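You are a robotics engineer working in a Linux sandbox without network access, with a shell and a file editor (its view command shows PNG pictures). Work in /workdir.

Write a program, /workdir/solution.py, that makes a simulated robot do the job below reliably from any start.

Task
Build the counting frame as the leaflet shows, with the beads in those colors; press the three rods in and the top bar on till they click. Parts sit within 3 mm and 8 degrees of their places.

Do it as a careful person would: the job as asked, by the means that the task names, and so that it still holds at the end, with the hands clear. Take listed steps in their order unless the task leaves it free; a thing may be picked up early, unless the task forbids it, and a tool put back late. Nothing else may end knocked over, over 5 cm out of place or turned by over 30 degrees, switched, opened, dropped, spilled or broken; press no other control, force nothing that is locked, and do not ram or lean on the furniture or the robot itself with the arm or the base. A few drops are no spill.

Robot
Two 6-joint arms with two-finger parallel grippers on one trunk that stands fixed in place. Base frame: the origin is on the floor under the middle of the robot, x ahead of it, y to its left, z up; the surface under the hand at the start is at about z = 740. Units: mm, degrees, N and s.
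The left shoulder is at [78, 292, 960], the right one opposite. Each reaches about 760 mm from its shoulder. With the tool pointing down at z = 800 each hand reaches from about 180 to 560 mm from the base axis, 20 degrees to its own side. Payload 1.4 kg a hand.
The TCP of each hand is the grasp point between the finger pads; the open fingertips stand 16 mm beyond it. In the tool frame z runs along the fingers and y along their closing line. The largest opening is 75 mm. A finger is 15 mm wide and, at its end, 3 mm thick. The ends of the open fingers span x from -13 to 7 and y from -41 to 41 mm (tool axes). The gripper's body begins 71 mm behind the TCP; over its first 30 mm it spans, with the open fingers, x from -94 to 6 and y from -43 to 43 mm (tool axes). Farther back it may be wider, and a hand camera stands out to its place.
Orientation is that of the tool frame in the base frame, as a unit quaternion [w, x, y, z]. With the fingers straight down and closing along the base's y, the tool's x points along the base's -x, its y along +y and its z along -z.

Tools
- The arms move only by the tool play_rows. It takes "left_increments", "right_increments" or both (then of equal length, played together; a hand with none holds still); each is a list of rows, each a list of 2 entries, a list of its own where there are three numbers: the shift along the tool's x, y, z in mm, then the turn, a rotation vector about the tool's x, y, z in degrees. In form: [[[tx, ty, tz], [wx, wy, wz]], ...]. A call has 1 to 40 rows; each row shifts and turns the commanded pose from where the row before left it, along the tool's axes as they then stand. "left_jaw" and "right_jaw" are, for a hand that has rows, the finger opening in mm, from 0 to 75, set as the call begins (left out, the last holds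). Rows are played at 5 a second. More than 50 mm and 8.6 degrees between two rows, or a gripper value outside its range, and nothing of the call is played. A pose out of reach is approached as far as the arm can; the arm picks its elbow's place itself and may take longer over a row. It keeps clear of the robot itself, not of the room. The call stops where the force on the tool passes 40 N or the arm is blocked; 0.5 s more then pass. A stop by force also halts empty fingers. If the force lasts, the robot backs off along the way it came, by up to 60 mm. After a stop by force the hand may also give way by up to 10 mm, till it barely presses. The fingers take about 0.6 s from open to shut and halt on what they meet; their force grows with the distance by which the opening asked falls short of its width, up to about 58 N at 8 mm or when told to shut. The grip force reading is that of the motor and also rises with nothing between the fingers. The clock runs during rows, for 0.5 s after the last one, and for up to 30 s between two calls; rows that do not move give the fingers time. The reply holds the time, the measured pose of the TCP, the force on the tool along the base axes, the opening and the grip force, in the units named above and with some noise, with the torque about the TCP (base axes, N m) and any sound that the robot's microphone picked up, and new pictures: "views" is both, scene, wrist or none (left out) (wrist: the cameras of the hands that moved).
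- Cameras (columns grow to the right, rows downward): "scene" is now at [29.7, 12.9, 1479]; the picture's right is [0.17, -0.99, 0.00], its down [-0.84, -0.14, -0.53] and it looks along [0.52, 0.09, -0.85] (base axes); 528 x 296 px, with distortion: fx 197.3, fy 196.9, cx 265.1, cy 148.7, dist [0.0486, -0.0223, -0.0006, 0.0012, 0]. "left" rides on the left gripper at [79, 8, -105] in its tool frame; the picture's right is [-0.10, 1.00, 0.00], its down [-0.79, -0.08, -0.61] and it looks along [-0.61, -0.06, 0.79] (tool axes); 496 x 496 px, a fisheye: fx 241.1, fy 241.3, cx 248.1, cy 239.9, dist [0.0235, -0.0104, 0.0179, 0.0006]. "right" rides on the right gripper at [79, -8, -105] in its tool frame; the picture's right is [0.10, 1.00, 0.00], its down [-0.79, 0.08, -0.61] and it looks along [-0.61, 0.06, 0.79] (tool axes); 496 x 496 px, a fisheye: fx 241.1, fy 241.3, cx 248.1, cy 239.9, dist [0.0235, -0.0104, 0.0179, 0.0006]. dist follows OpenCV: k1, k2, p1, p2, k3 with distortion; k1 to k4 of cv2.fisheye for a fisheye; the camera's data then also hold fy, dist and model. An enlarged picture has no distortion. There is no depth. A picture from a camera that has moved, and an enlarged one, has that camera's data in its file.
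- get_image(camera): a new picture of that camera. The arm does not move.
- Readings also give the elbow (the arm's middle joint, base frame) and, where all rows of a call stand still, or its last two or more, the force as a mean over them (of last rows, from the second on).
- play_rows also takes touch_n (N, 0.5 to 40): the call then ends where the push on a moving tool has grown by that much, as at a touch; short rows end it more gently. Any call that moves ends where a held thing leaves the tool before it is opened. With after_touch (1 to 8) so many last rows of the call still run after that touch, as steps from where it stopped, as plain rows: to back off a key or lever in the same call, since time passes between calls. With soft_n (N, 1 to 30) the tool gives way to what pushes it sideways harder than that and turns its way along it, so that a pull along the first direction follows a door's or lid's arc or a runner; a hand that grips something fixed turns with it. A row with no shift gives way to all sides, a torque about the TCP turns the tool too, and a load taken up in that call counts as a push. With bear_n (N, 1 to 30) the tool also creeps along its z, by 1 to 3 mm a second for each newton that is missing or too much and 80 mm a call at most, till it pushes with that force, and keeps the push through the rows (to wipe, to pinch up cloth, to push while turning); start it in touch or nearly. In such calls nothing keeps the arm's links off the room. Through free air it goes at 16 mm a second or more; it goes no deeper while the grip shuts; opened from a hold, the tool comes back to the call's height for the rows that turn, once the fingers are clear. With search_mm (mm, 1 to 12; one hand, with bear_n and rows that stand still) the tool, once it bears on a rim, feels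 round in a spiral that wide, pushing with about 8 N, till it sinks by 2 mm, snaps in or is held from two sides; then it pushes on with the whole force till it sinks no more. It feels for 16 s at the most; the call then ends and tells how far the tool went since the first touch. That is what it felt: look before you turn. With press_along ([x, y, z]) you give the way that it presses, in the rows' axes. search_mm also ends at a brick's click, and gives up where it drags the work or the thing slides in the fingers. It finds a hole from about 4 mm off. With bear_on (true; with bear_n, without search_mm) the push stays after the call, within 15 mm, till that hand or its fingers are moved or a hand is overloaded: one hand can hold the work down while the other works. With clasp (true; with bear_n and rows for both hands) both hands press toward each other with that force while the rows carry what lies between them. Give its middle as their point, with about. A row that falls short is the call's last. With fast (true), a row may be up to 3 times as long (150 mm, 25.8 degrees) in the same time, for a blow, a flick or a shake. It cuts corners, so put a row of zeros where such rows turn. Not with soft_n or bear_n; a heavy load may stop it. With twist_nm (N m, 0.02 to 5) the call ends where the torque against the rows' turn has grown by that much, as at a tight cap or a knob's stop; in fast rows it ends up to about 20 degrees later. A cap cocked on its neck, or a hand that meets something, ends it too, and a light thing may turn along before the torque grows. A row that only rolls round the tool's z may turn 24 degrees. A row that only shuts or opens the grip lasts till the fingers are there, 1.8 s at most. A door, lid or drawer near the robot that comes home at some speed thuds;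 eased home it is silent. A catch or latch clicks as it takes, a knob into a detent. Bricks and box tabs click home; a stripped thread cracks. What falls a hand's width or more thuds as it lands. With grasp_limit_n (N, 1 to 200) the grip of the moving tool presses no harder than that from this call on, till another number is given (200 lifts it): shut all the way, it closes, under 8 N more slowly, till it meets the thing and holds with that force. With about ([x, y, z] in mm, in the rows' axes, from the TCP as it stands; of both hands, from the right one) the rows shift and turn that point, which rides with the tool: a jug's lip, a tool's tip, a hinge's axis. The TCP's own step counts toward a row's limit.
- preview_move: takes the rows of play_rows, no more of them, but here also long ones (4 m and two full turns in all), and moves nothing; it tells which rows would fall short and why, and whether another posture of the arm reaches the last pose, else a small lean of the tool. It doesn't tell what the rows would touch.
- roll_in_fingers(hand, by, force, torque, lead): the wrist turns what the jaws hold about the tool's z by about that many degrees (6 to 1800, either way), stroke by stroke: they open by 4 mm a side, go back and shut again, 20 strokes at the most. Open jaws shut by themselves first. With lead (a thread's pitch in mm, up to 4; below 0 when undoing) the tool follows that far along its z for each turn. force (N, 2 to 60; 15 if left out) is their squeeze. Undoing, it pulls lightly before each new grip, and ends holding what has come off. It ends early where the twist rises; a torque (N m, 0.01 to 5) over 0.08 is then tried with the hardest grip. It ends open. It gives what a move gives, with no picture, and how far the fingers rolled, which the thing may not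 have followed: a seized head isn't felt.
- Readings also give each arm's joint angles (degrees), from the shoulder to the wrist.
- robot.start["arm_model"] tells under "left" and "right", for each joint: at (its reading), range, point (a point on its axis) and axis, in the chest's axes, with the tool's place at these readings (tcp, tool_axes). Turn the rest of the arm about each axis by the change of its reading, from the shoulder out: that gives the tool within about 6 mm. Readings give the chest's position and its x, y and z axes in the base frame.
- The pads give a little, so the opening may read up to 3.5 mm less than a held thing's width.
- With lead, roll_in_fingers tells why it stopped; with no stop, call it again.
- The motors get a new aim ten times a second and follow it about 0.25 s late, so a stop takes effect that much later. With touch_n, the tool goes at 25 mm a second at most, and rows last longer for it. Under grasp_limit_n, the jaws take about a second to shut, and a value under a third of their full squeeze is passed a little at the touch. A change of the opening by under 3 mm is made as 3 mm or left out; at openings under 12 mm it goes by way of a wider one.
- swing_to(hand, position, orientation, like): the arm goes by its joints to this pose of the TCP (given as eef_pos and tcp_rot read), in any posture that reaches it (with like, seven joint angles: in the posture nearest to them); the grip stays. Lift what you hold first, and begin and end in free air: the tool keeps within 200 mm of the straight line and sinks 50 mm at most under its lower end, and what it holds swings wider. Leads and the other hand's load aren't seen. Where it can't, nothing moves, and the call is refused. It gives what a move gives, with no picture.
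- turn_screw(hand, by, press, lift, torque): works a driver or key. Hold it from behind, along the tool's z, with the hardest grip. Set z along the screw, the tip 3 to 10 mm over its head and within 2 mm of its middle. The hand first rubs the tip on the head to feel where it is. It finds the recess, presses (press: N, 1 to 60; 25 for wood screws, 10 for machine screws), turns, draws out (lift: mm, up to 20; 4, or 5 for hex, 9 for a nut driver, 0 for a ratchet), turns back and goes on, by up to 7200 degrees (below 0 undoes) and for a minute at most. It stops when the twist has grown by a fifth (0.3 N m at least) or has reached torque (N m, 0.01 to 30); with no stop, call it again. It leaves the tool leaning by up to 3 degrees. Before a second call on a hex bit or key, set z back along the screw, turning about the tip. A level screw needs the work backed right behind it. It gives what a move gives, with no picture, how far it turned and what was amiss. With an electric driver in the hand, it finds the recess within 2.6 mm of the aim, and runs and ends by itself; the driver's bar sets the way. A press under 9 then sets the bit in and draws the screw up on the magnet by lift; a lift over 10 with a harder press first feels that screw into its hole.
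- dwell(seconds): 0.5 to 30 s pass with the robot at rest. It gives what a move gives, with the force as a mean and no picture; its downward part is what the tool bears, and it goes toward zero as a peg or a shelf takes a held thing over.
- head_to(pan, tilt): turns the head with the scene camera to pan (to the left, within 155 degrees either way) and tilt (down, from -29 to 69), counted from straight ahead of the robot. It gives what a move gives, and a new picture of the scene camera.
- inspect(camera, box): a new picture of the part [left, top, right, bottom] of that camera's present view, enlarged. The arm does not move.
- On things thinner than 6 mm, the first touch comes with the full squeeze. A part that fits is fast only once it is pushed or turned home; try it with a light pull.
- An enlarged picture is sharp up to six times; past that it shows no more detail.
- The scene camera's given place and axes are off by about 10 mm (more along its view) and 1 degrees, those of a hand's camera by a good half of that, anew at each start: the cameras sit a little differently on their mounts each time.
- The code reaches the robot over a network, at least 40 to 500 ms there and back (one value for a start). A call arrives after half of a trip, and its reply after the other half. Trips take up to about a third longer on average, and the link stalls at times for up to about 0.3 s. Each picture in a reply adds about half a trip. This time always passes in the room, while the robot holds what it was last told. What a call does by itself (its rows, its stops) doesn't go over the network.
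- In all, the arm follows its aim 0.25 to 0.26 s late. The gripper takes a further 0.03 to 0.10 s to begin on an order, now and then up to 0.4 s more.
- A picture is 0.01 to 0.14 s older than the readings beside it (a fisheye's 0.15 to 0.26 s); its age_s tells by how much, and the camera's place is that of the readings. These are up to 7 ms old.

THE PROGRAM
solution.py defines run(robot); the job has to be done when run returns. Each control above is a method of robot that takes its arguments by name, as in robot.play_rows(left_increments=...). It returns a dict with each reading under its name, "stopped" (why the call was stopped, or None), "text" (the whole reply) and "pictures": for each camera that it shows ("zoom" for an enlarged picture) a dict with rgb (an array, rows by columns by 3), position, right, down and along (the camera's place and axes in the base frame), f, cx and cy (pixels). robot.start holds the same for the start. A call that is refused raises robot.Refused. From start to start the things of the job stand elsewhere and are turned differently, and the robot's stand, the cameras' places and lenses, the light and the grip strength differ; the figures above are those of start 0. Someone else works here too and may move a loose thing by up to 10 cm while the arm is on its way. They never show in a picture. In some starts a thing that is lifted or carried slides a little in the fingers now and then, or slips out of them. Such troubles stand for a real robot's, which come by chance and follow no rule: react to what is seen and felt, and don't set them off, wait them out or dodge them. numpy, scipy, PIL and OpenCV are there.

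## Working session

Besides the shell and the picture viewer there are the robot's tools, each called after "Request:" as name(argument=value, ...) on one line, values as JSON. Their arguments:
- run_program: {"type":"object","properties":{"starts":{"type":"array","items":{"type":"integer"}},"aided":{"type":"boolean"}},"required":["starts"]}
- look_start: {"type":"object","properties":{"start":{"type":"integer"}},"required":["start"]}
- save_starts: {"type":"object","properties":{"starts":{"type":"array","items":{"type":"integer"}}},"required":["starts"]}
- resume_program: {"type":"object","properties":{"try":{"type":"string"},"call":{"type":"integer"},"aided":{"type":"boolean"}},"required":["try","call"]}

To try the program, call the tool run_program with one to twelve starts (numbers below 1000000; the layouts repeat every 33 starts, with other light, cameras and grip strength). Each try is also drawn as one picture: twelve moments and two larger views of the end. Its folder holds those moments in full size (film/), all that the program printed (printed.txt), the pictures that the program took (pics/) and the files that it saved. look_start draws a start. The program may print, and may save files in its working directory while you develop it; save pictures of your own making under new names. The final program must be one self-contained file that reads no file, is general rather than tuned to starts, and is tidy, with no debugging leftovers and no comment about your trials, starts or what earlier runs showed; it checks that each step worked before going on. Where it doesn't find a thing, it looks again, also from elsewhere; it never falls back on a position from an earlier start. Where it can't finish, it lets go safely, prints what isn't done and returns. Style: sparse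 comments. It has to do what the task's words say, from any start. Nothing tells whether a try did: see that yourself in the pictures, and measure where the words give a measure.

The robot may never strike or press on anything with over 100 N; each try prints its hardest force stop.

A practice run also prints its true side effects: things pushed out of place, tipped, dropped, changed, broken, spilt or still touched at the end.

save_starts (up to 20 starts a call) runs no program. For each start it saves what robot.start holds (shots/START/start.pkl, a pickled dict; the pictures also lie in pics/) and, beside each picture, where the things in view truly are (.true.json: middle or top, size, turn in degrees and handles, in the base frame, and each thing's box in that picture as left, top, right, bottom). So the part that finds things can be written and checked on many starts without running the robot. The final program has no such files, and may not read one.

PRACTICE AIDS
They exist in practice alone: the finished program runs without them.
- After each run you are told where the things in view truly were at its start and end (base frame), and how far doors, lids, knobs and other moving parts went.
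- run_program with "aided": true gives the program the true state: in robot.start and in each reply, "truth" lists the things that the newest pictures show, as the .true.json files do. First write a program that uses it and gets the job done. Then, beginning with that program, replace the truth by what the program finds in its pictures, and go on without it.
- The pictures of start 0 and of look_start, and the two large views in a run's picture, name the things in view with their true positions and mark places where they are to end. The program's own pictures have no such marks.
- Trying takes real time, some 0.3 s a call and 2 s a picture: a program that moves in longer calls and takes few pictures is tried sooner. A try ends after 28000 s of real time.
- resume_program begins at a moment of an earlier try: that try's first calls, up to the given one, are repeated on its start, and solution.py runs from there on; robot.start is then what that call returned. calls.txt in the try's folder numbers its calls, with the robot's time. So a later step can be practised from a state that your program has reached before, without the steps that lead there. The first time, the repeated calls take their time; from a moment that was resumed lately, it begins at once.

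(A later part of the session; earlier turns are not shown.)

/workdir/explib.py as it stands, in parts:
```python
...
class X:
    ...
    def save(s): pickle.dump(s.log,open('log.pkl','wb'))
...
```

View /workdir/tmp/m.png

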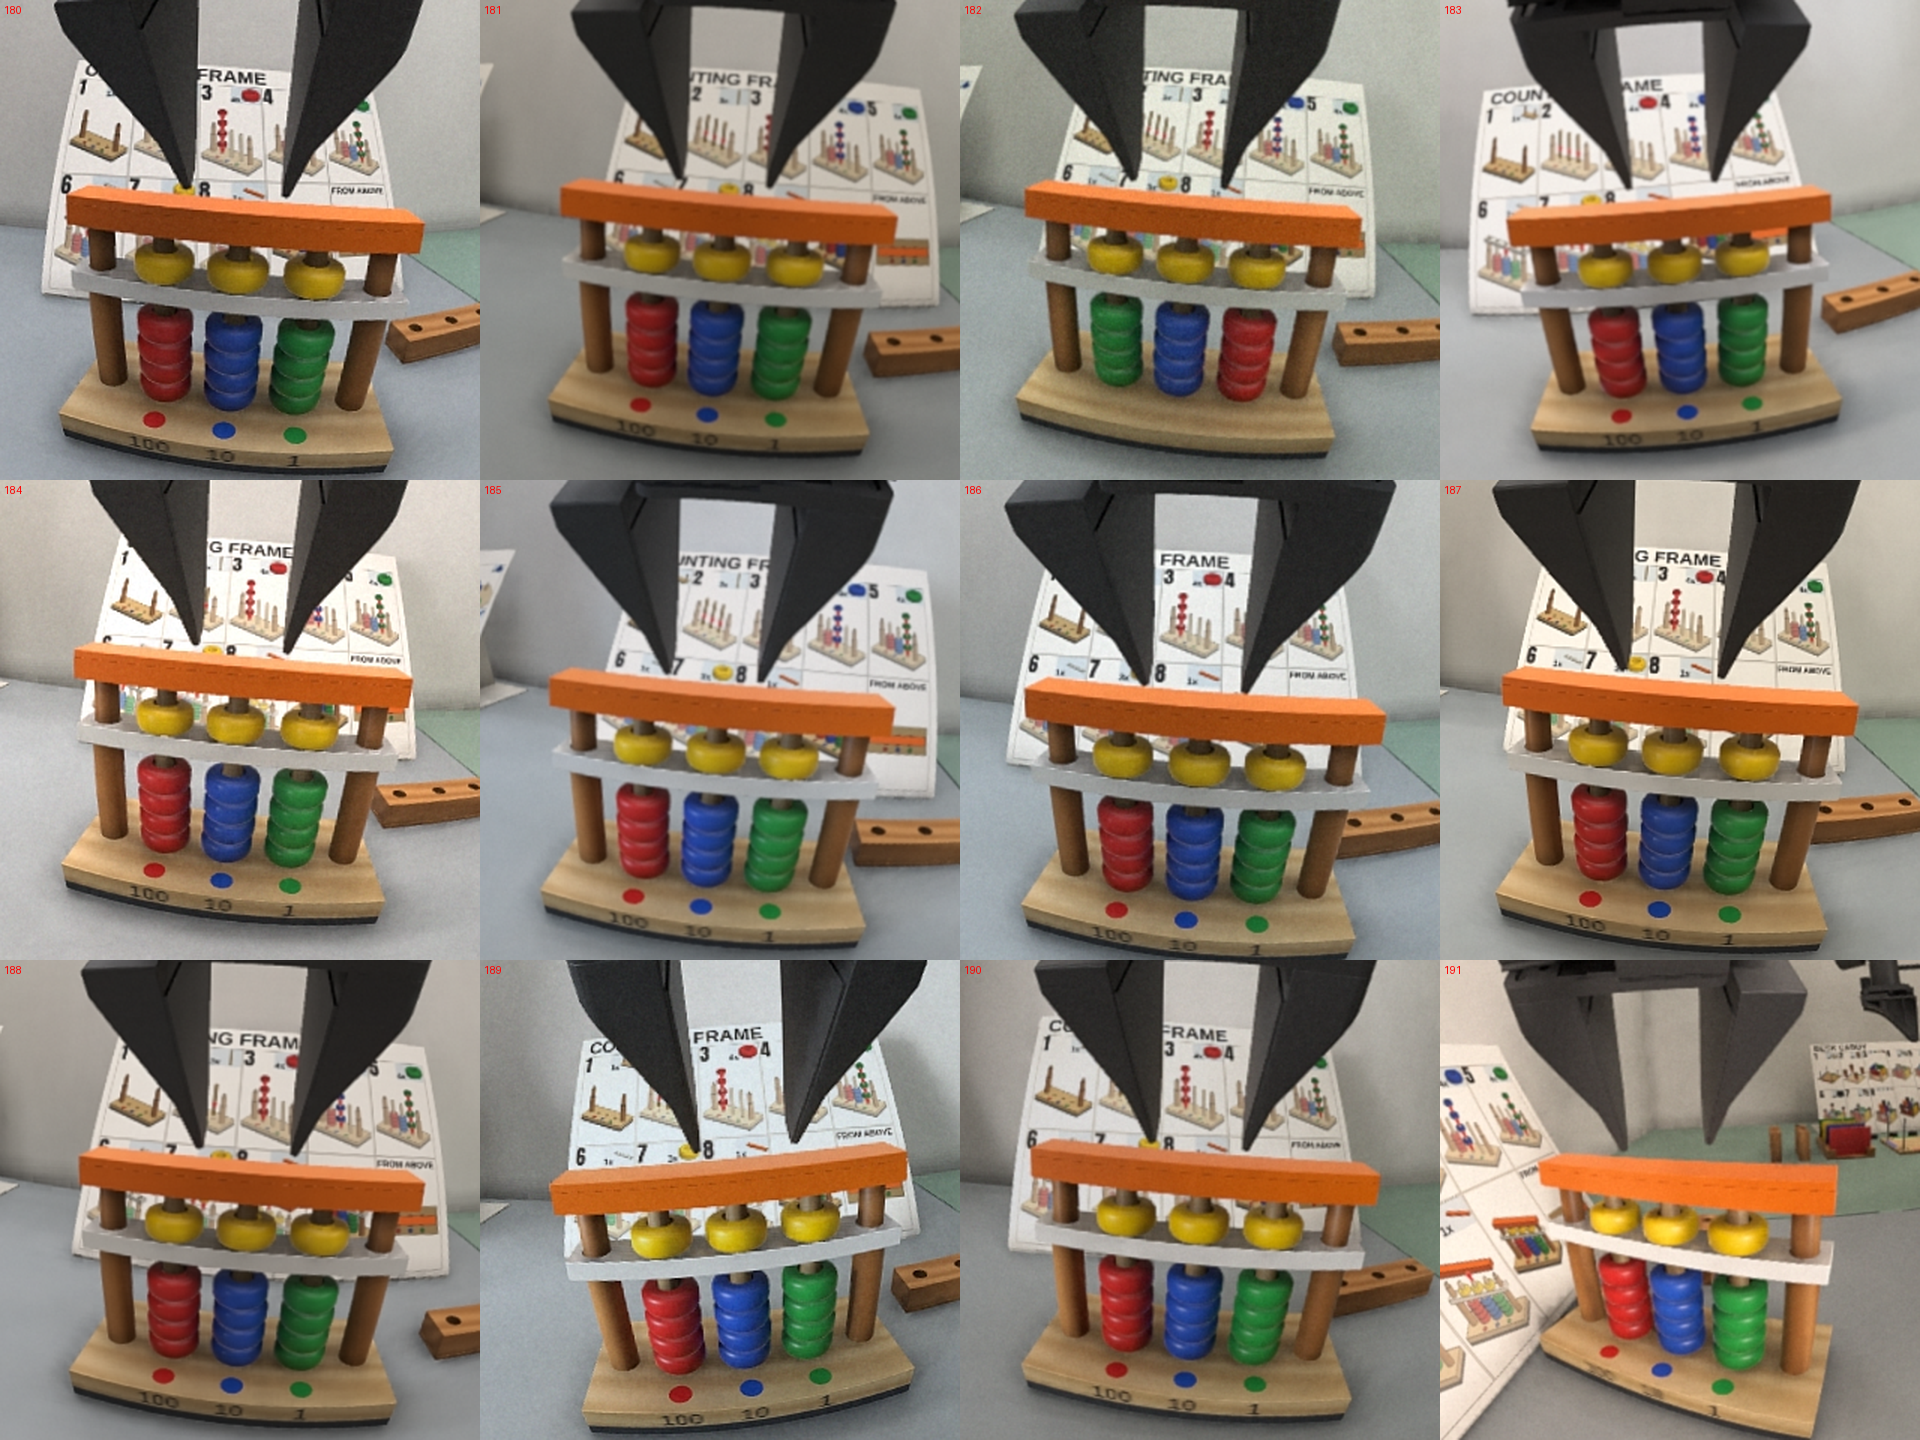

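View /workdir/runs/041_start191/film.png

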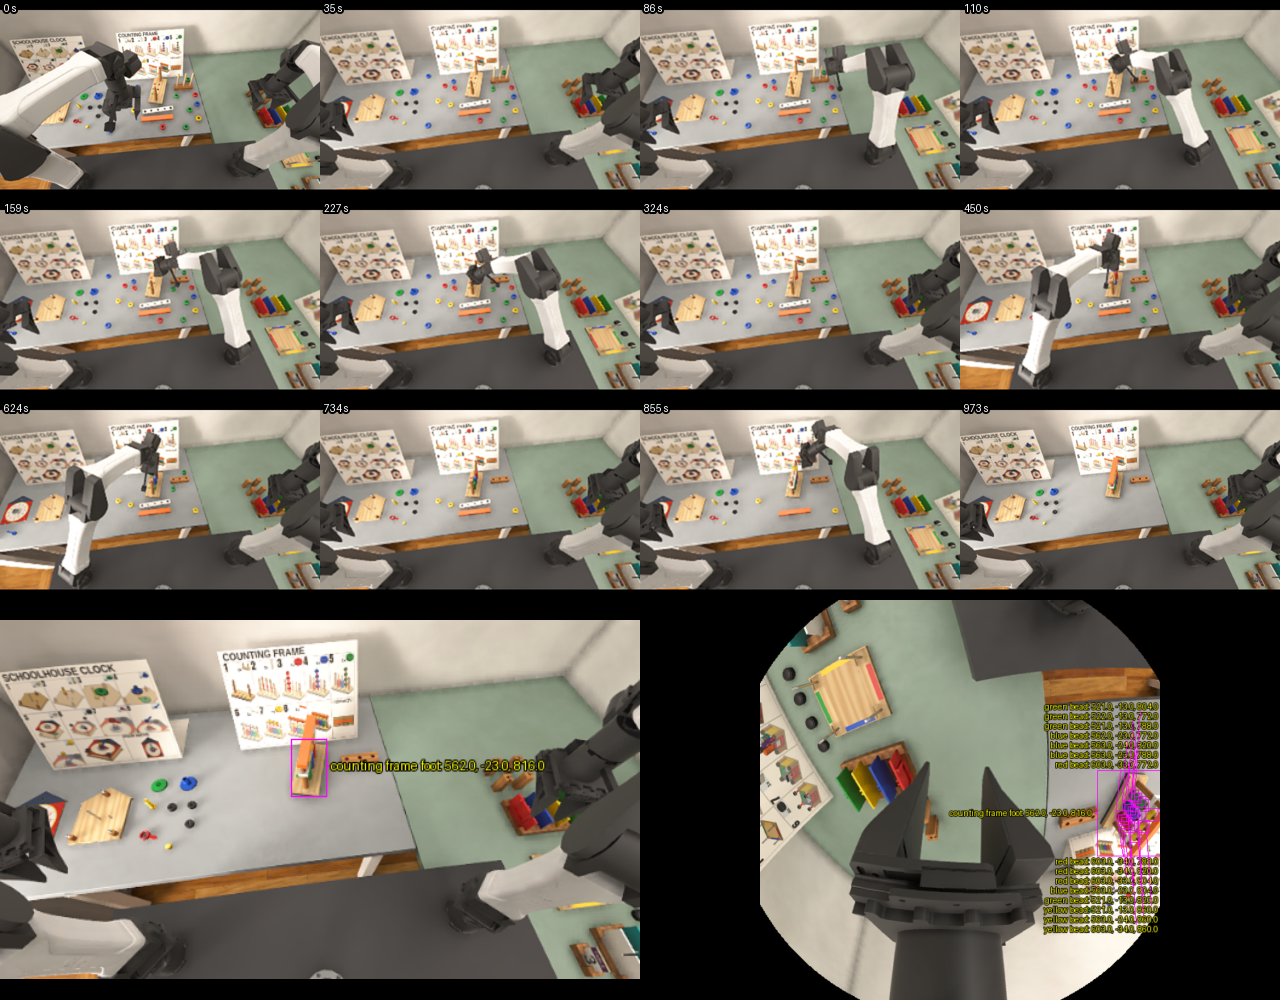

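Request:
run_program(starts=[192,193,194,195,197,198,199,201,203,206,207,295])

```text
start 192: the program ran to its end; ended at 899 s after 471 calls; force stops 0; side effects: none; picture: runs/042_start192/film.png
truly, at the start (base frame, mm): counting frame foot middle [552.0, 32.0, 816.0], turned 166.0 degrees; red bead middle [295.0, 89.0, 748.0], turned 43.0 degrees; red bead middle [296.0, 286.0, 748.0], turned -121.0 degrees; red bead middle [420.0, -237.0, 748.0], turned 165.0 degrees; red bead middle [395.0, 245.0, 748.0], turned -173.0 degrees; blue bead middle [534.0, 135.0, 748.0], turned 100.0 degrees; blue bead middle [363.0, -223.0, 748.0], turned 103.0 degrees; blue bead middle [302.0, 221.0, 748.0], turned 76.0 degrees; blue bead middle [641.0, 188.0, 748.0], turned 123.0 degrees; green bead middle [300.0, -187.0, 748.0], turned 61.0 degrees; green bead middle [297.0, -269.0, 748.0], turned -19.0 degrees; green bead middle [546.0, -344.0, 748.0], turned 124.0 degrees; green bead middle [288.0, -8.0, 748.0], turned -135.0 degrees; yellow bead middle [493.0, -277.0, 748.0], turned 137.0 degrees; yellow bead middle [287.0, -88.0, 748.0], turned 64.0 degrees; yellow bead middle [377.0, 168.0, 748.0], turned -174.0 degrees
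truly, at the end (base frame, mm): counting frame foot middle [552.0, 30.0, 816.0], turned 166.0 degrees; red bead middle [593.0, 20.0, 788.0], turned 47.0 degrees; red bead middle [592.0, 20.0, 772.0], turned -133.0 degrees; red bead middle [593.0, 19.0, 820.0], turned -177.0 degrees; red bead middle [593.0, 21.0, 804.0], turned 113.0 degrees; blue bead middle [552.0, 30.0, 772.0], turned 113.0 degrees; blue bead middle [552.0, 31.0, 788.0], turned 145.0 degrees; blue bead middle [552.0, 30.0, 820.0], turned 80.0 degrees; blue bead middle [553.0, 30.0, 804.0], turned 113.0 degrees; green bead middle [511.0, 40.0, 788.0], turned 114.0 degrees; green bead middle [511.0, 40.0, 804.0], turned 31.0 degrees; green bead middle [511.0, 41.0, 820.0], turned 115.0 degrees; green bead middle [511.0, 40.0, 772.0], turned -97.0 degrees; yellow bead middle [512.0, 41.0, 860.0], turned 138.0 degrees; yellow bead middle [593.0, 20.0, 860.0], turned 87.0 degrees; yellow bead middle [553.0, 30.0, 860.0], turned 167.0 degrees
The counting frame is built.

start 193: the program ran to its end; ended at 878 s after 458 calls; force stops 0; side effects: none; picture: runs/042_start193/film.png
truly, at the start (base frame, mm): counting frame foot middle [473.0, -41.0, 816.0], turned -97.0 degrees; red bead middle [349.0, 184.0, 748.0], turned -102.0 degrees; red bead middle [501.0, 179.0, 748.0], turned 122.0 degrees; red bead middle [377.0, -260.0, 748.0], turned -95.0 degrees; red bead middle [297.0, 273.0, 748.0], turned -48.0 degrees; blue bead middle [423.0, 130.0, 748.0], turned 97.0 degrees; blue bead middle [318.0, -267.0, 748.0], turned 171.0 degrees; blue bead middle [250.0, 153.0, 748.0], turned 102.0 degrees; blue bead middle [573.0, -9.0, 748.0], turned -159.0 degrees;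 green bead middle [445.0, -292.0, 748.0], turned -112.0 degrees; green bead middle [300.0, -324.0, 748.0], turned -68.0 degrees; green bead middle [273.0, -201.0, 748.0], turned 35.0 degrees; green bead middle [222.0, -45.0, 748.0], turned -77.0 degrees; yellow bead middle [611.0, -293.0, 748.0], turned -179.0 degrees; yellow bead middle [228.0, 52.0, 748.0], turned 29.0 degrees; yellow bead middle [334.0, 81.0, 748.0], turned 64.0 degrees
truly, at the end (base frame, mm): counting frame foot middle [473.0, -41.0, 816.0], turned -97.0 degrees; red bead middle [478.0, 1.0, 804.0], turned -93.0 degrees; red bead middle [478.0, 1.0, 788.0], turned 39.0 degrees; red bead middle [479.0, 1.0, 772.0], turned -29.0 degrees; red bead middle [479.0, 1.0, 820.0], turned -49.0 degrees; blue bead middle [473.0, -41.0, 788.0], turned 128.0 degrees; blue bead middle [474.0, -41.0, 804.0], turned -40.0 degrees; blue bead middle [473.0, -40.0, 772.0], turned 110.0 degrees; blue bead middle [473.0, -41.0, 820.0], turned 117.0 degrees; green bead middle [468.0, -83.0, 772.0], turned -33.0 degrees; green bead middle [469.0, -82.0, 788.0], turned 50.0 degrees; green bead middle [469.0, -82.0, 804.0], turned 62.0 degrees; green bead middle [468.0, -82.0, 820.0], turned 141.0 degrees; yellow bead middle [473.0, -41.0, 860.0], turned -131.0 degrees; yellow bead middle [468.0, -83.0, 860.0], turned 78.0 degrees; yellow bead middle [478.0, 1.0, 860.0], turned 54.0 degrees
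The counting frame is built.

start 194: the program ran to its end; ended at 1241 s after 605 calls; force stops 0; side effects: none; picture: runs/042_start194/film.png
truly, at the start (base frame, mm): counting frame foot middle [585.0, 124.0, 816.0], turned -89.0 degrees; red bead middle [276.0, 60.0, 748.0], turned -68.0 degrees; red bead middle [478.0, 111.0, 748.0], turned 154.0 degrees; red bead middle [660.0, -308.0, 748.0], turned -74.0 degrees; red bead middle [402.0, -177.0, 748.0], turned -108.0 degrees; blue bead middle [489.0, 190.0, 748.0], turned -16.0 degrees; blue bead middle [392.0, -289.0, 748.0], turned 20.0 degrees; blue bead middle [537.0, -33.0, 748.0], turned -77.0 degrees; blue bead middle [360.0, 192.0, 748.0], turned 126.0 degrees; green bead middle [531.0, -107.0, 748.0], turned 104.0 degrees; green bead middle [451.0, -83.0, 748.0], turned -165.0 degrees; green bead middle [321.0, -225.0, 748.0], turned 149.0 degrees; green bead middle [609.0, -55.0, 748.0], turned -116.0 degrees; yellow bead middle [290.0, -13.0, 748.0], turned -112.0 degrees; yellow bead middle [351.0, 298.0, 748.0], turned 178.0 degrees; yellow bead middle [282.0, 203.0, 748.0], turned -71.0 degrees
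truly, at the end (base frame, mm): counting frame foot middle [564.0, 181.0, 816.0], turned -80.0 degrees; red bead middle [557.0, 223.0, 788.0], turned -69.0 degrees; red bead middle [557.0, 223.0, 772.0], turned 98.0 degrees; red bead middle [557.0, 223.0, 820.0], turned -12.0 degrees; red bead middle [557.0, 223.0, 804.0], turned -111.0 degrees; blue bead middle [565.0, 181.0, 804.0], turned -11.0 degrees; blue bead middle [564.0, 182.0, 820.0], turned 86.0 degrees; blue bead middle [565.0, 181.0, 772.0], turned -34.0 degrees; blue bead middle [565.0, 181.0, 788.0], turned 86.0 degrees; green bead middle [571.0, 140.0, 804.0], turned 147.0 degrees; green bead middle [572.0, 141.0, 788.0], turned -171.0 degrees; green bead middle [572.0, 141.0, 772.0], turned -145.0 degrees; green bead middle [572.0, 140.0, 820.0], turned -81.0 degrees; yellow bead middle [557.0, 223.0, 860.0], turned -107.0 degrees; yellow bead middle [564.0, 181.0, 860.0], turned 94.0 degrees; yellow bead middle [572.0, 139.0, 860.0], turned -177.0 degrees
Held up, as the foot part is not where it was.
Held up, as no rod part is within reach.
Held up, as the rod part is not where it was.
Held up, as no rod part is within reach.
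Held up, as no rod part is within reach.
The counting frame is built.

start 195: the program ran to its end; ended at 1055 s after 497 calls; force stops 0; side effects: none; picture: runs/042_start195/film.png
truly, at the start (base frame, mm): counting frame foot middle [499.0, 0.0, 816.0], turned -90.0 degrees; red bead middle [451.0, 285.0, 748.0], turned -119.0 degrees; red bead middle [502.0, 172.0, 748.0], turned -36.0 degrees; red bead middle [618.0, 20.0, 748.0], turned -32.0 degrees; red bead middle [345.0, 210.0, 748.0], turned 117.0 degrees; blue bead middle [293.0, 75.0, 748.0], turned 75.0 degrees; blue bead middle [445.0, -209.0, 748.0], turned -2.0 degrees; blue bead middle [609.0, 116.0, 748.0], turned 82.0 degrees; blue bead middle [562.0, 264.0, 748.0], turned 32.0 degrees; green bead middle [367.0, -162.0, 748.0], turned -23.0 degrees; green bead middle [364.0, -250.0, 748.0], turned -141.0 degrees; green bead middle [293.0, 0.0, 748.0], turned -164.0 degrees; green bead middle [633.0, -49.0, 748.0], turned 55.0 degrees; yellow bead middle [427.0, -267.0, 748.0], turned -21.0 degrees; yellow bead middle [347.0, 142.0, 748.0], turned 160.0 degrees; yellow bead middle [336.0, 354.0, 748.0], turned 164.0 degrees
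truly, at the end (base frame, mm): counting frame foot middle [499.0, 0.0, 816.0], turned -89.0 degrees; red bead middle [498.0, 43.0, 788.0], turned 159.0 degrees; red bead middle [498.0, 42.0, 772.0], turned -109.0 degrees; red bead middle [498.0, 42.0, 820.0], turned -71.0 degrees; red bead middle [498.0, 42.0, 804.0], turned 73.0 degrees; blue bead middle [498.0, 0.0, 772.0], turned 109.0 degrees; blue bead middle [499.0, 0.0, 788.0], turned 52.0 degrees; blue bead middle [499.0, 0.0, 820.0], turned 26.0 degrees; blue bead middle [499.0, 0.0, 804.0], turned -42.0 degrees; green bead middle [499.0, -42.0, 788.0], turned 43.0 degrees; green bead middle [499.0, -42.0, 804.0], turned -93.0 degrees; green bead middle [499.0, -42.0, 772.0], turned -130.0 degrees; green bead middle [499.0, -42.0, 820.0], turned 111.0 degrees; yellow bead middle [499.0, 0.0, 860.0], turned 21.0 degrees; yellow bead middle [498.0, 42.0, 860.0], turned 144.0 degrees; yellow bead middle [498.0, -42.0, 860.0], turned 39.0 degrees
Held up, as the left arm stopped: stopped in row 5 (left hand): the held thing left the tool; the commanded pose is now the measured one.
The counting frame is built.

start 197: the program ran to its end; ended at 1051 s after 527 calls; force stops 0; side effects: none; picture: runs/042_start197/film.png
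truly, at the start (base frame, mm): counting frame foot middle [554.0, -88.0, 816.0], turned -135.0 degrees; red bead middle [339.0, 96.0, 748.0], turned 98.0 degrees; red bead middle [365.0, 160.0, 748.0], turned 12.0 degrees; red bead middle [642.0, -293.0, 748.0], turned 132.0 degrees; red bead middle [516.0, -284.0, 748.0], turned -102.0 degrees; blue bead middle [598.0, 155.0, 748.0], turned -175.0 degrees; blue bead middle [395.0, -292.0, 748.0], turned -105.0 degrees; blue bead middle [489.0, 165.0, 748.0], turned 96.0 degrees; blue bead middle [523.0, 66.0, 748.0], turned 85.0 degrees; green bead middle [279.0, -304.0, 748.0], turned 77.0 degrees; green bead middle [364.0, -360.0, 748.0], turned -95.0 degrees; green bead middle [718.0, -366.0, 748.0], turned 93.0 degrees; green bead middle [442.0, 92.0, 748.0], turned 81.0 degrees; yellow bead middle [294.0, -215.0, 748.0], turned 51.0 degrees; yellow bead middle [327.0, 35.0, 748.0], turned -4.0 degrees; yellow bead middle [293.0, -76.0, 748.0], turned -150.0 degrees
truly, at the end (base frame, mm): counting frame foot middle [554.0, -88.0, 816.0], turned -135.0 degrees; red bead middle [584.0, -58.0, 772.0], turned 147.0 degrees; red bead middle [584.0, -58.0, 788.0], turned -19.0 degrees; red bead middle [584.0, -58.0, 820.0], turned 152.0 degrees; red bead middle [584.0, -58.0, 804.0], turned -82.0 degrees; blue bead middle [554.0, -88.0, 820.0], turned 152.0 degrees; blue bead middle [554.0, -88.0, 772.0], turned -58.0 degrees; blue bead middle [554.0, -88.0, 804.0], turned 92.0 degrees; blue bead middle [554.0, -88.0, 788.0], turned 92.0 degrees; green bead middle [523.0, -117.0, 804.0], turned -140.0 degrees; green bead middle [524.0, -117.0, 772.0], turned -35.0 degrees; green bead middle [524.0, -118.0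, 820.0], turned 123.0 degrees; green bead middle [524.0, -117.0, 788.0], turned 80.0 degrees; yellow bead middle [525.0, -117.0, 860.0], turned -20.0 degrees; yellow bead middle [584.0, -58.0, 860.0], turned -45.0 degrees; yellow bead middle [554.0, -88.0, 860.0], turned 180.0 degrees
Held up, as the beam part is not where it was.
The counting frame is built.

start 198: the program ran to its end; ended at 927 s after 479 calls; force stops 0; side effects: none; picture: runs/042_start198/film.png
truly, at the start (base frame, mm): counting frame foot middle [554.0, -1.0, 816.0], turned -83.0 degrees; red bead middle [458.0, 247.0, 748.0], turned 142.0 degrees; red bead middle [476.0, 163.0, 748.0], turned 104.0 degrees; red bead middle [467.0, -234.0, 748.0], turned -144.0 degrees; red bead middle [539.0, 263.0, 748.0], turned -167.0 degrees; blue bead middle [348.0, 266.0, 748.0], turned 99.0 degrees; blue bead middle [368.0, -242.0, 748.0], turned 130.0 degrees; blue bead middle [395.0, 330.0, 748.0], turned 119.0 degrees; blue bead middle [355.0, 166.0, 748.0], turned 140.0 degrees; green bead middle [324.0, 17.0, 748.0], turned 152.0 degrees; green bead middle [415.0, -164.0, 748.0], turned 47.0 degrees; green bead middle [525.0, -238.0, 748.0], turned -179.0 degrees; green bead middle [340.0, -177.0, 748.0], turned 151.0 degrees; yellow bead middle [675.0, -56.0, 748.0], turned -36.0 degrees; yellow bead middle [338.0, 88.0, 748.0], turned -169.0 degrees; yellow bead middle [671.0, 173.0, 748.0], turned 24.0 degrees
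truly, at the end (base frame, mm): counting frame foot middle [554.0, -1.0, 816.0], turned -83.0 degrees; red bead middle [549.0, 41.0, 804.0], turned 63.0 degrees; red bead middle [549.0, 41.0, 788.0], turned 47.0 degrees; red bead middle [549.0, 41.0, 820.0], turned -144.0 degrees; red bead middle [549.0, 41.0, 772.0], turned 113.0 degrees; blue bead middle [554.0, -1.0, 788.0], turned 41.0 degrees; blue bead middle [554.0, -1.0, 804.0], turned -170.0 degrees; blue bead middle [554.0, -1.0, 820.0], turned 74.0 degrees; blue bead middle [554.0, -1.0, 772.0], turned 102.0 degrees; green bead middle [559.0, -42.0, 788.0], turned 96.0 degrees; green bead middle [558.0, -43.0, 804.0], turned 15.0 degrees; green bead middle [559.0, -42.0, 772.0], turned 172.0 degrees; green bead middle [559.0, -42.0, 820.0], turned 154.0 degrees; yellow bead middle [558.0, -42.0, 860.0], turned 10.0 degrees; yellow bead middle [550.0, 41.0, 860.0], turned 170.0 degrees; yellow bead middle [554.0, -1.0, 860.0], turned -14.0 degrees
The counting frame is built.

start 199: the program ran to its end; ended at 1106 s after 499 calls; force stops 0; side effects: none; picture: runs/042_start199/film.png
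truly, at the start (base frame, mm): counting frame foot middle [549.0, -64.0, 816.0], turned -91.0 degrees; red bead middle [313.0, 295.0, 748.0], turned -95.0 degrees; red bead middle [272.0, 139.0, 748.0], turned -107.0 degrees; red bead middle [642.0, -130.0, 748.0], turned 20.0 degrees; red bead middle [616.0, 120.0, 748.0], turned 151.0 degrees; blue bead middle [322.0, 201.0, 748.0], turned -139.0 degrees; blue bead middle [534.0, -345.0, 748.0], turned 87.0 degrees; blue bead middle [474.0, 87.0, 748.0], turned -59.0 degrees; blue bead middle [288.0, 37.0, 748.0], turned 82.0 degrees; green bead middle [454.0, -245.0, 748.0], turned -11.0 degrees; green bead middle [287.0, -279.0, 748.0], turned 75.0 degrees; green bead middle [282.0, -47.0, 748.0], turned -147.0 degrees; yellow bead middle [636.0, -10.0, 748.0], turned 38.0 degrees; yellow bead middle [546.0, 129.0, 748.0], turned -54.0 degrees; yellow bead middle [391.0, 101.0, 748.0], turned 129.0 degrees; middle beam middle [448.0, -87.0, 746.0], turned -87.0 degrees
truly, at the end (base frame, mm): counting frame foot middle [549.0, -64.0, 816.0], turned -92.0 degrees; red bead middle [550.0, -22.0, 788.0], turned -152.0 degrees; red bead middle [550.0, -22.0, 772.0], turned -160.0 degrees; red bead middle [551.0, -22.0, 820.0], turned 25.0 degrees; red bead middle [551.0, -22.0, 804.0], turned 175.0 degrees; blue bead middle [550.0, -64.0, 772.0], turned 155.0 degrees; blue bead middle [549.0, -63.0, 804.0], turned 99.0 degrees; blue bead middle [550.0, -63.0, 788.0], turned -106.0 degrees; blue bead middle [549.0, -64.0, 820.0], turned 15.0 degrees; green bead middle [548.0, -105.0, 772.0], turned 62.0 degrees; green bead middle [548.0, -106.0, 820.0], turned 79.0 degrees; green bead middle [548.0, -105.0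, 804.0], turned 177.0 degrees; green bead middle [548.0, -105.0, 788.0], turned -138.0 degrees; yellow bead middle [549.0, -64.0, 860.0], turned 60.0 degrees; yellow bead middle [549.0, -105.0, 860.0], turned -102.0 degrees; yellow bead middle [551.0, -21.0, 860.0], turned 121.0 degrees
The counting frame is built.

start 201: the program ran to its end; ended at 1158 s after 497 calls; force stops 0; side effects: none; picture: runs/042_start201/film.png
truly, at the start (base frame, mm): counting frame foot middle [527.0, 141.0, 816.0], turned -99.0 degrees; red bead middle [446.0, 285.0, 748.0], turned -19.0 degrees; red bead middle [402.0, 176.0, 748.0], turned -55.0 degrees; red bead middle [250.0, 100.0, 748.0], turned -85.0 degrees; red bead middle [323.0, 137.0, 748.0], turned -80.0 degrees; blue bead middle [566.0, 294.0, 748.0], turned 162.0 degrees; blue bead middle [353.0, -176.0, 748.0], turned 115.0 degrees; blue bead middle [249.0, 242.0, 748.0], turned -30.0 degrees; blue bead middle [255.0, -79.0, 748.0], turned -55.0 degrees; green bead middle [571.0, -126.0, 748.0], turned 30.0 degrees; green bead middle [454.0, -105.0, 748.0], turned 11.0 degrees; green bead middle [277.0, -150.0, 748.0], turned 150.0 degrees; green bead middle [531.0, -9.0, 748.0], turned 86.0 degrees; yellow bead middle [292.0, -250.0, 748.0], turned 107.0 degrees; yellow bead middle [472.0, -35.0, 748.0], turned -178.0 degrees; yellow bead middle [310.0, 216.0, 748.0], turned -168.0 degrees
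truly, at the end (base frame, mm): counting frame foot middle [512.0, 133.0, 816.0], turned -95.0 degrees; red bead middle [516.0, 174.0, 788.0], turned -119.0 degrees; red bead middle [515.0, 175.0, 804.0], turned -128.0 degrees; red bead middle [515.0, 175.0, 772.0], turned -104.0 degrees; red bead middle [516.0, 175.0, 820.0], turned -93.0 degrees; blue bead middle [512.0, 132.0, 788.0], turned 101.0 degrees; blue bead middle [511.0, 132.0, 804.0], turned 85.0 degrees; blue bead middle [511.0, 133.0, 820.0], turned -39.0 degrees; blue bead middle [511.0, 132.0, 772.0], turned -71.0 degrees; green bead middle [507.0, 91.0, 804.0], turned 88.0 degrees; green bead middle [508.0, 91.0, 788.0], turned 0.0 degrees; green bead middle [508.0, 91.0, 772.0], turned 129.0 degrees; green bead middle [508.0, 91.0, 820.0], turned 116.0 degrees; yellow bead middle [512.0, 132.0, 860.0], turned 115.0 degrees; yellow bead middle [516.0, 174.0, 860.0], turned 161.0 degrees; yellow bead middle [508.0, 91.0, 860.0], turned 61.0 degrees
The counting frame is built.

start 203: the program ran to its end; ended at 1070 s after 509 calls; force stops 0; side effects: none; picture: runs/042_start203/film.png
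truly, at the start (base frame, mm): counting frame foot middle [545.0, -24.0, 816.0], turned -84.0 degrees; red bead middle [537.0, 150.0, 748.0], turned 151.0 degrees; red bead middle [548.0, -181.0, 748.0], turned 65.0 degrees; red bead middle [347.0, -95.0, 748.0], turned 97.0 degrees; red bead middle [344.0, 7.0, 748.0], turned 91.0 degrees; blue bead middle [506.0, 217.0, 748.0], turned -81.0 degrees; blue bead middle [450.0, -15.0, 748.0], turned 153.0 degrees; blue bead middle [424.0, 217.0, 748.0], turned -170.0 degrees; blue bead middle [624.0, 245.0, 748.0], turned 89.0 degrees; green bead middle [359.0, -230.0, 748.0], turned -111.0 degrees; green bead middle [468.0, -184.0, 748.0], turned -106.0 degrees; green bead middle [455.0, -115.0, 748.0], turned -8.0 degrees; green bead middle [406.0, 278.0, 748.0], turned -22.0 degrees; yellow bead middle [352.0, -147.0, 748.0], turned 95.0 degrees; yellow bead middle [335.0, 104.0, 748.0], turned 5.0 degrees; yellow bead middle [453.0, 132.0, 748.0], turned 147.0 degrees
truly, at the end (base frame, mm): counting frame foot middle [544.0, -24.0, 816.0], turned -85.0 degrees; red bead middle [540.0, 18.0, 804.0], turned 60.0 degrees; red bead middle [541.0, 18.0, 820.0], turned 76.0 degrees; red bead middle [541.0, 18.0, 788.0], turned 67.0 degrees; red bead middle [540.0, 18.0, 772.0], turned 61.0 degrees; blue bead middle [544.0, -23.0, 788.0], turned -101.0 degrees; blue bead middle [545.0, -23.0, 804.0], turned 164.0 degrees; blue bead middle [545.0, -24.0, 772.0], turned 140.0 degrees; blue bead middle [544.0, -24.0, 820.0], turned 70.0 degrees; green bead middle [548.0, -66.0, 804.0], turned -102.0 degrees; green bead middle [549.0, -66.0, 788.0], turned -126.0 degrees; green bead middle [548.0, -66.0, 772.0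], turned -18.0 degrees; green bead middle [548.0, -65.0, 820.0], turned -111.0 degrees; yellow bead middle [548.0, -66.0, 860.0], turned 167.0 degrees; yellow bead middle [544.0, -24.0, 860.0], turned 7.0 degrees; yellow bead middle [540.0, 18.0, 860.0], turned 109.0 degrees
Held up, as the blue part is not where it was.
The counting frame is built.

start 206: the program ran to its end; ended at 1180 s after 524 calls; force stops 0; side effects: none; picture: runs/042_start206/film.png
truly, at the start (base frame, mm): counting frame foot middle [570.0, -100.0, 816.0], turned -90.0 degrees; red bead middle [650.0, 147.0, 748.0], turned 50.0 degrees; red bead middle [429.0, 99.0, 748.0], turned 101.0 degrees; red bead middle [534.0, -320.0, 748.0], turned -49.0 degrees; red bead middle [492.0, 176.0, 748.0], turned -67.0 degrees; blue bead middle [554.0, 142.0, 748.0], turned -139.0 degrees; blue bead middle [341.0, -164.0, 748.0], turned -80.0 degrees; blue bead middle [350.0, 141.0, 748.0], turned 67.0 degrees; blue bead middle [540.0, 38.0, 748.0], turned 179.0 degrees; green bead middle [552.0, -383.0, 748.0], turned -91.0 degrees; green bead middle [745.0, -302.0, 748.0], turned -19.0 degrees; green bead middle [470.0, -310.0, 748.0], turned -56.0 degrees; green bead middle [555.0, -245.0, 748.0], turned 110.0 degrees; yellow bead middle [339.0, -35.0, 748.0], turned -61.0 degrees; yellow bead middle [656.0, -44.0, 748.0], turned -41.0 degrees; yellow bead middle [609.0, 79.0, 748.0], turned 110.0 degrees
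truly, at the end (base frame, mm): counting frame foot middle [556.0, -104.0, 816.0], turned -95.0 degrees; red bead middle [560.0, -62.0, 820.0], turned 61.0 degrees; red bead middle [560.0, -62.0, 788.0], turned 123.0 degrees; red bead middle [560.0, -63.0, 772.0], turned -39.0 degrees; red bead middle [560.0, -62.0, 804.0], turned -110.0 degrees; blue bead middle [557.0, -104.0, 788.0], turned -177.0 degrees; blue bead middle [557.0, -104.0, 804.0], turned -118.0 degrees; blue bead middle [556.0, -104.0, 772.0], turned 10.0 degrees; blue bead middle [557.0, -104.0, 820.0], turned -171.0 degrees; green bead middle [553.0, -146.0, 788.0], turned 11.0 degrees; green bead middle [553.0, -146.0, 820.0], turned 43.0 degrees; green bead middle [553.0, -146.0, 772.0], turned 35.0 degrees; green bead middle [552.0, -146.0, 804.0], turned 122.0 degrees; yellow bead middle [556.0, -104.0, 860.0], turned -52.0 degrees; yellow bead middle [560.0, -62.0, 860.0], turned -32.0 degrees; yellow bead middle [553.0, -146.0, 860.0], turned 180.0 degrees
The counting frame is built.

start 207: the program ran to its end; ended at 1062 s after 520 calls; force stops 0; side effects: none; picture: runs/042_start207/film.png
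truly, at the start (base frame, mm): counting frame foot middle [554.0, -106.0, 816.0], turned 113.0 degrees; red bead middle [617.0, 165.0, 748.0], turned 39.0 degrees; red bead middle [547.0, 165.0, 748.0], turned -53.0 degrees; red bead middle [321.0, -345.0, 748.0], turned -163.0 degrees; red bead middle [373.0, 93.0, 748.0], turned -131.0 degrees; blue bead middle [435.0, 31.0, 748.0], turned 79.0 degrees; blue bead middle [335.0, -280.0, 748.0], turned -6.0 degrees; blue bead middle [377.0, 193.0, 748.0], turned -129.0 degrees; blue bead middle [527.0, 67.0, 748.0], turned 31.0 degrees; green bead middle [469.0, -259.0, 748.0], turned -174.0 degrees; green bead middle [278.0, -34.0, 748.0], turned -116.0 degrees; green bead middle [460.0, -355.0, 748.0], turned 116.0 degrees; green bead middle [466.0, 175.0, 748.0], turned 174.0 degrees; yellow bead middle [639.0, -285.0, 748.0], turned -154.0 degrees; yellow bead middle [306.0, 30.0, 748.0], turned -135.0 degrees; yellow bead middle [297.0, 181.0, 748.0], turned 139.0 degrees
truly, at the end (base frame, mm): counting frame foot middle [542.0, -89.0, 816.0], turned 110.0 degrees; red bead middle [556.0, -129.0, 820.0], turned -50.0 degrees; red bead middle [557.0, -129.0, 804.0], turned -69.0 degrees; red bead middle [556.0, -129.0, 788.0], turned -69.0 degrees; red bead middle [556.0, -129.0, 772.0], turned -148.0 degrees; blue bead middle [542.0, -89.0, 788.0], turned 65.0 degrees; blue bead middle [541.0, -89.0, 820.0], turned 78.0 degrees; blue bead middle [542.0, -90.0, 772.0], turned -164.0 degrees; blue bead middle [542.0, -89.0, 804.0], turned 46.0 degrees; green bead middle [527.0, -50.0, 820.0], turned -109.0 degrees; green bead middle [527.0, -49.0, 788.0], turned -118.0 degrees; green bead middle [528.0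, -50.0, 804.0], turned -158.0 degrees; green bead middle [527.0, -50.0, 772.0], turned 120.0 degrees; yellow bead middle [527.0, -49.0, 860.0], turned -98.0 degrees; yellow bead middle [541.0, -89.0, 860.0], turned -131.0 degrees; yellow bead middle [556.0, -129.0, 860.0], turned 45.0 degrees
Held up, as the red part is not where it was.
The counting frame is built.

start 295: the program ran to its end; ended at 824 s after 453 calls; force stops 0; side effects: none; picture: runs/042_start295/film.png
truly, at the start (base frame, mm): counting frame foot middle [494.0, -144.0, 816.0], turned -88.0 degrees; red bead middle [392.0, 61.0, 748.0], turned -42.0 degrees; red bead middle [483.0, 38.0, 748.0], turned -37.0 degrees; red bead middle [391.0, -433.0, 748.0], turned -155.0 degrees; red bead middle [311.0, -114.0, 748.0], turned -59.0 degrees; blue bead middle [614.0, -21.0, 748.0], turned 120.0 degrees; blue bead middle [308.0, -358.0, 748.0], turned -177.0 degrees; blue bead middle [505.0, 128.0, 748.0], turned -76.0 degrees; blue bead middle [422.0, 124.0, 748.0], turned -17.0 degrees; green bead middle [436.0, -373.0, 748.0], turned -162.0 degrees; green bead middle [298.0, -191.0, 748.0], turned -54.0 degrees; green bead middle [448.0, -294.0, 748.0], turned 106.0 degrees; green bead middle [330.0, 58.0, 748.0], turned 75.0 degrees; yellow bead middle [606.0, -138.0, 748.0], turned 84.0 degrees; yellow bead middle [256.0, 74.0, 748.0], turned 50.0 degrees; yellow bead middle [307.0, 208.0, 748.0], turned -149.0 degrees
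truly, at the end (base frame, mm): counting frame foot middle [494.0, -144.0, 816.0], turned -88.0 degrees; red bead middle [492.0, -102.0, 804.0], turned 47.0 degrees; red bead middle [492.0, -102.0, 820.0], turned 11.0 degrees; red bead middle [492.0, -102.0, 772.0], turned -41.0 degrees; red bead middle [492.0, -102.0, 788.0], turned 19.0 degrees; blue bead middle [494.0, -145.0, 820.0], turned 123.0 degrees; blue bead middle [494.0, -145.0, 772.0], turned -59.0 degrees; blue bead middle [494.0, -144.0, 804.0], turned -118.0 degrees; blue bead middle [494.0, -144.0, 788.0], turned 19.0 degrees; green bead middle [495.0, -185.0, 788.0], turned -67.0 degrees; green bead middle [496.0, -186.0, 804.0], turned -2.0 degrees; green bead middle [496.0, -186.0, 820.0], turned -166.0 degrees; green bead middle [495.0, -186.0, 772.0], turned 108.0 degrees; yellow bead middle [496.0, -185.0, 860.0], turned 91.0 degrees; yellow bead middle [492.0, -102.0, 860.0], turned 38.0 degrees; yellow bead middle [494.0, -144.0, 860.0], turned -161.0 degrees
Held up, as the red part is not where it was.
The counting frame is built.
```

```bash
cd /workdir; md5sum solution.py tmp/final_041.py; ls runs | tail -30; ls runs/042_start194; cat runs/042_start194/printed.txt; cat runs/042_start195/printed.txt; ls runs/042_start194/pics | wc -l
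```

```text
238bb8a878ff2c2df2ae292d23c3fa35  solution.py
238bb8a878ff2c2df2ae292d23c3fa35  tmp/final_041.py
040_start172
040_start175
040_start176
040_start177
040_start178
040_start179
041_start180
041_start181
041_start182
041_start183
041_start184
041_start185
041_start186
041_start187
041_start188
041_start189
041_start190
041_start191
042_start192
042_start193
042_start194
042_start195
042_start197
042_start198
042_start199
042_start201
042_start203
042_start206
042_start207
042_start295
calls.txt
film
film.png
pics
printed.txt
solution.py
Held up, as the foot part is not where it was.
Held up, as no rod part is within reach.
Held up, as the rod part is not where it was.
Held up, as no rod part is within reach.
Held up, as no rod part is within reach.
The counting frame is built.
Held up, as the left arm stopped: stopped in row 5 (left hand): the held thing left the tool; the commanded pose is now the measured one.
The counting frame is built.
378
```

```bash
cd /workdir; cat > tmp/mont.py <<'E'
import glob,os
from PIL import Image, ImageDraw
ds=sorted(glob.glob('runs/042_*'))
W=Image.new('RGB',(4*400,3*400))
for i,d in enumerate(ds):
    ps=sorted(glob.glob(d+'/pics/*.png'),key=lambda p:int(os.path.basename(p).split('_')[0]))
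    im=Image.open(ps[-1]).convert('RGB').crop((88,20,408,340)).rotate(180).resize((400,400))
    ImageDraw.Draw(im).text((5,5),d[5:]+' '+os.path.basename(ps[-1]),fill=(255,0,0))
    W.paste(im,((i%4)*400,(i//4)*400))
W.save('tmp/m042.png')
E
python3 tmp/mont.py
```

```text
(no output)
```

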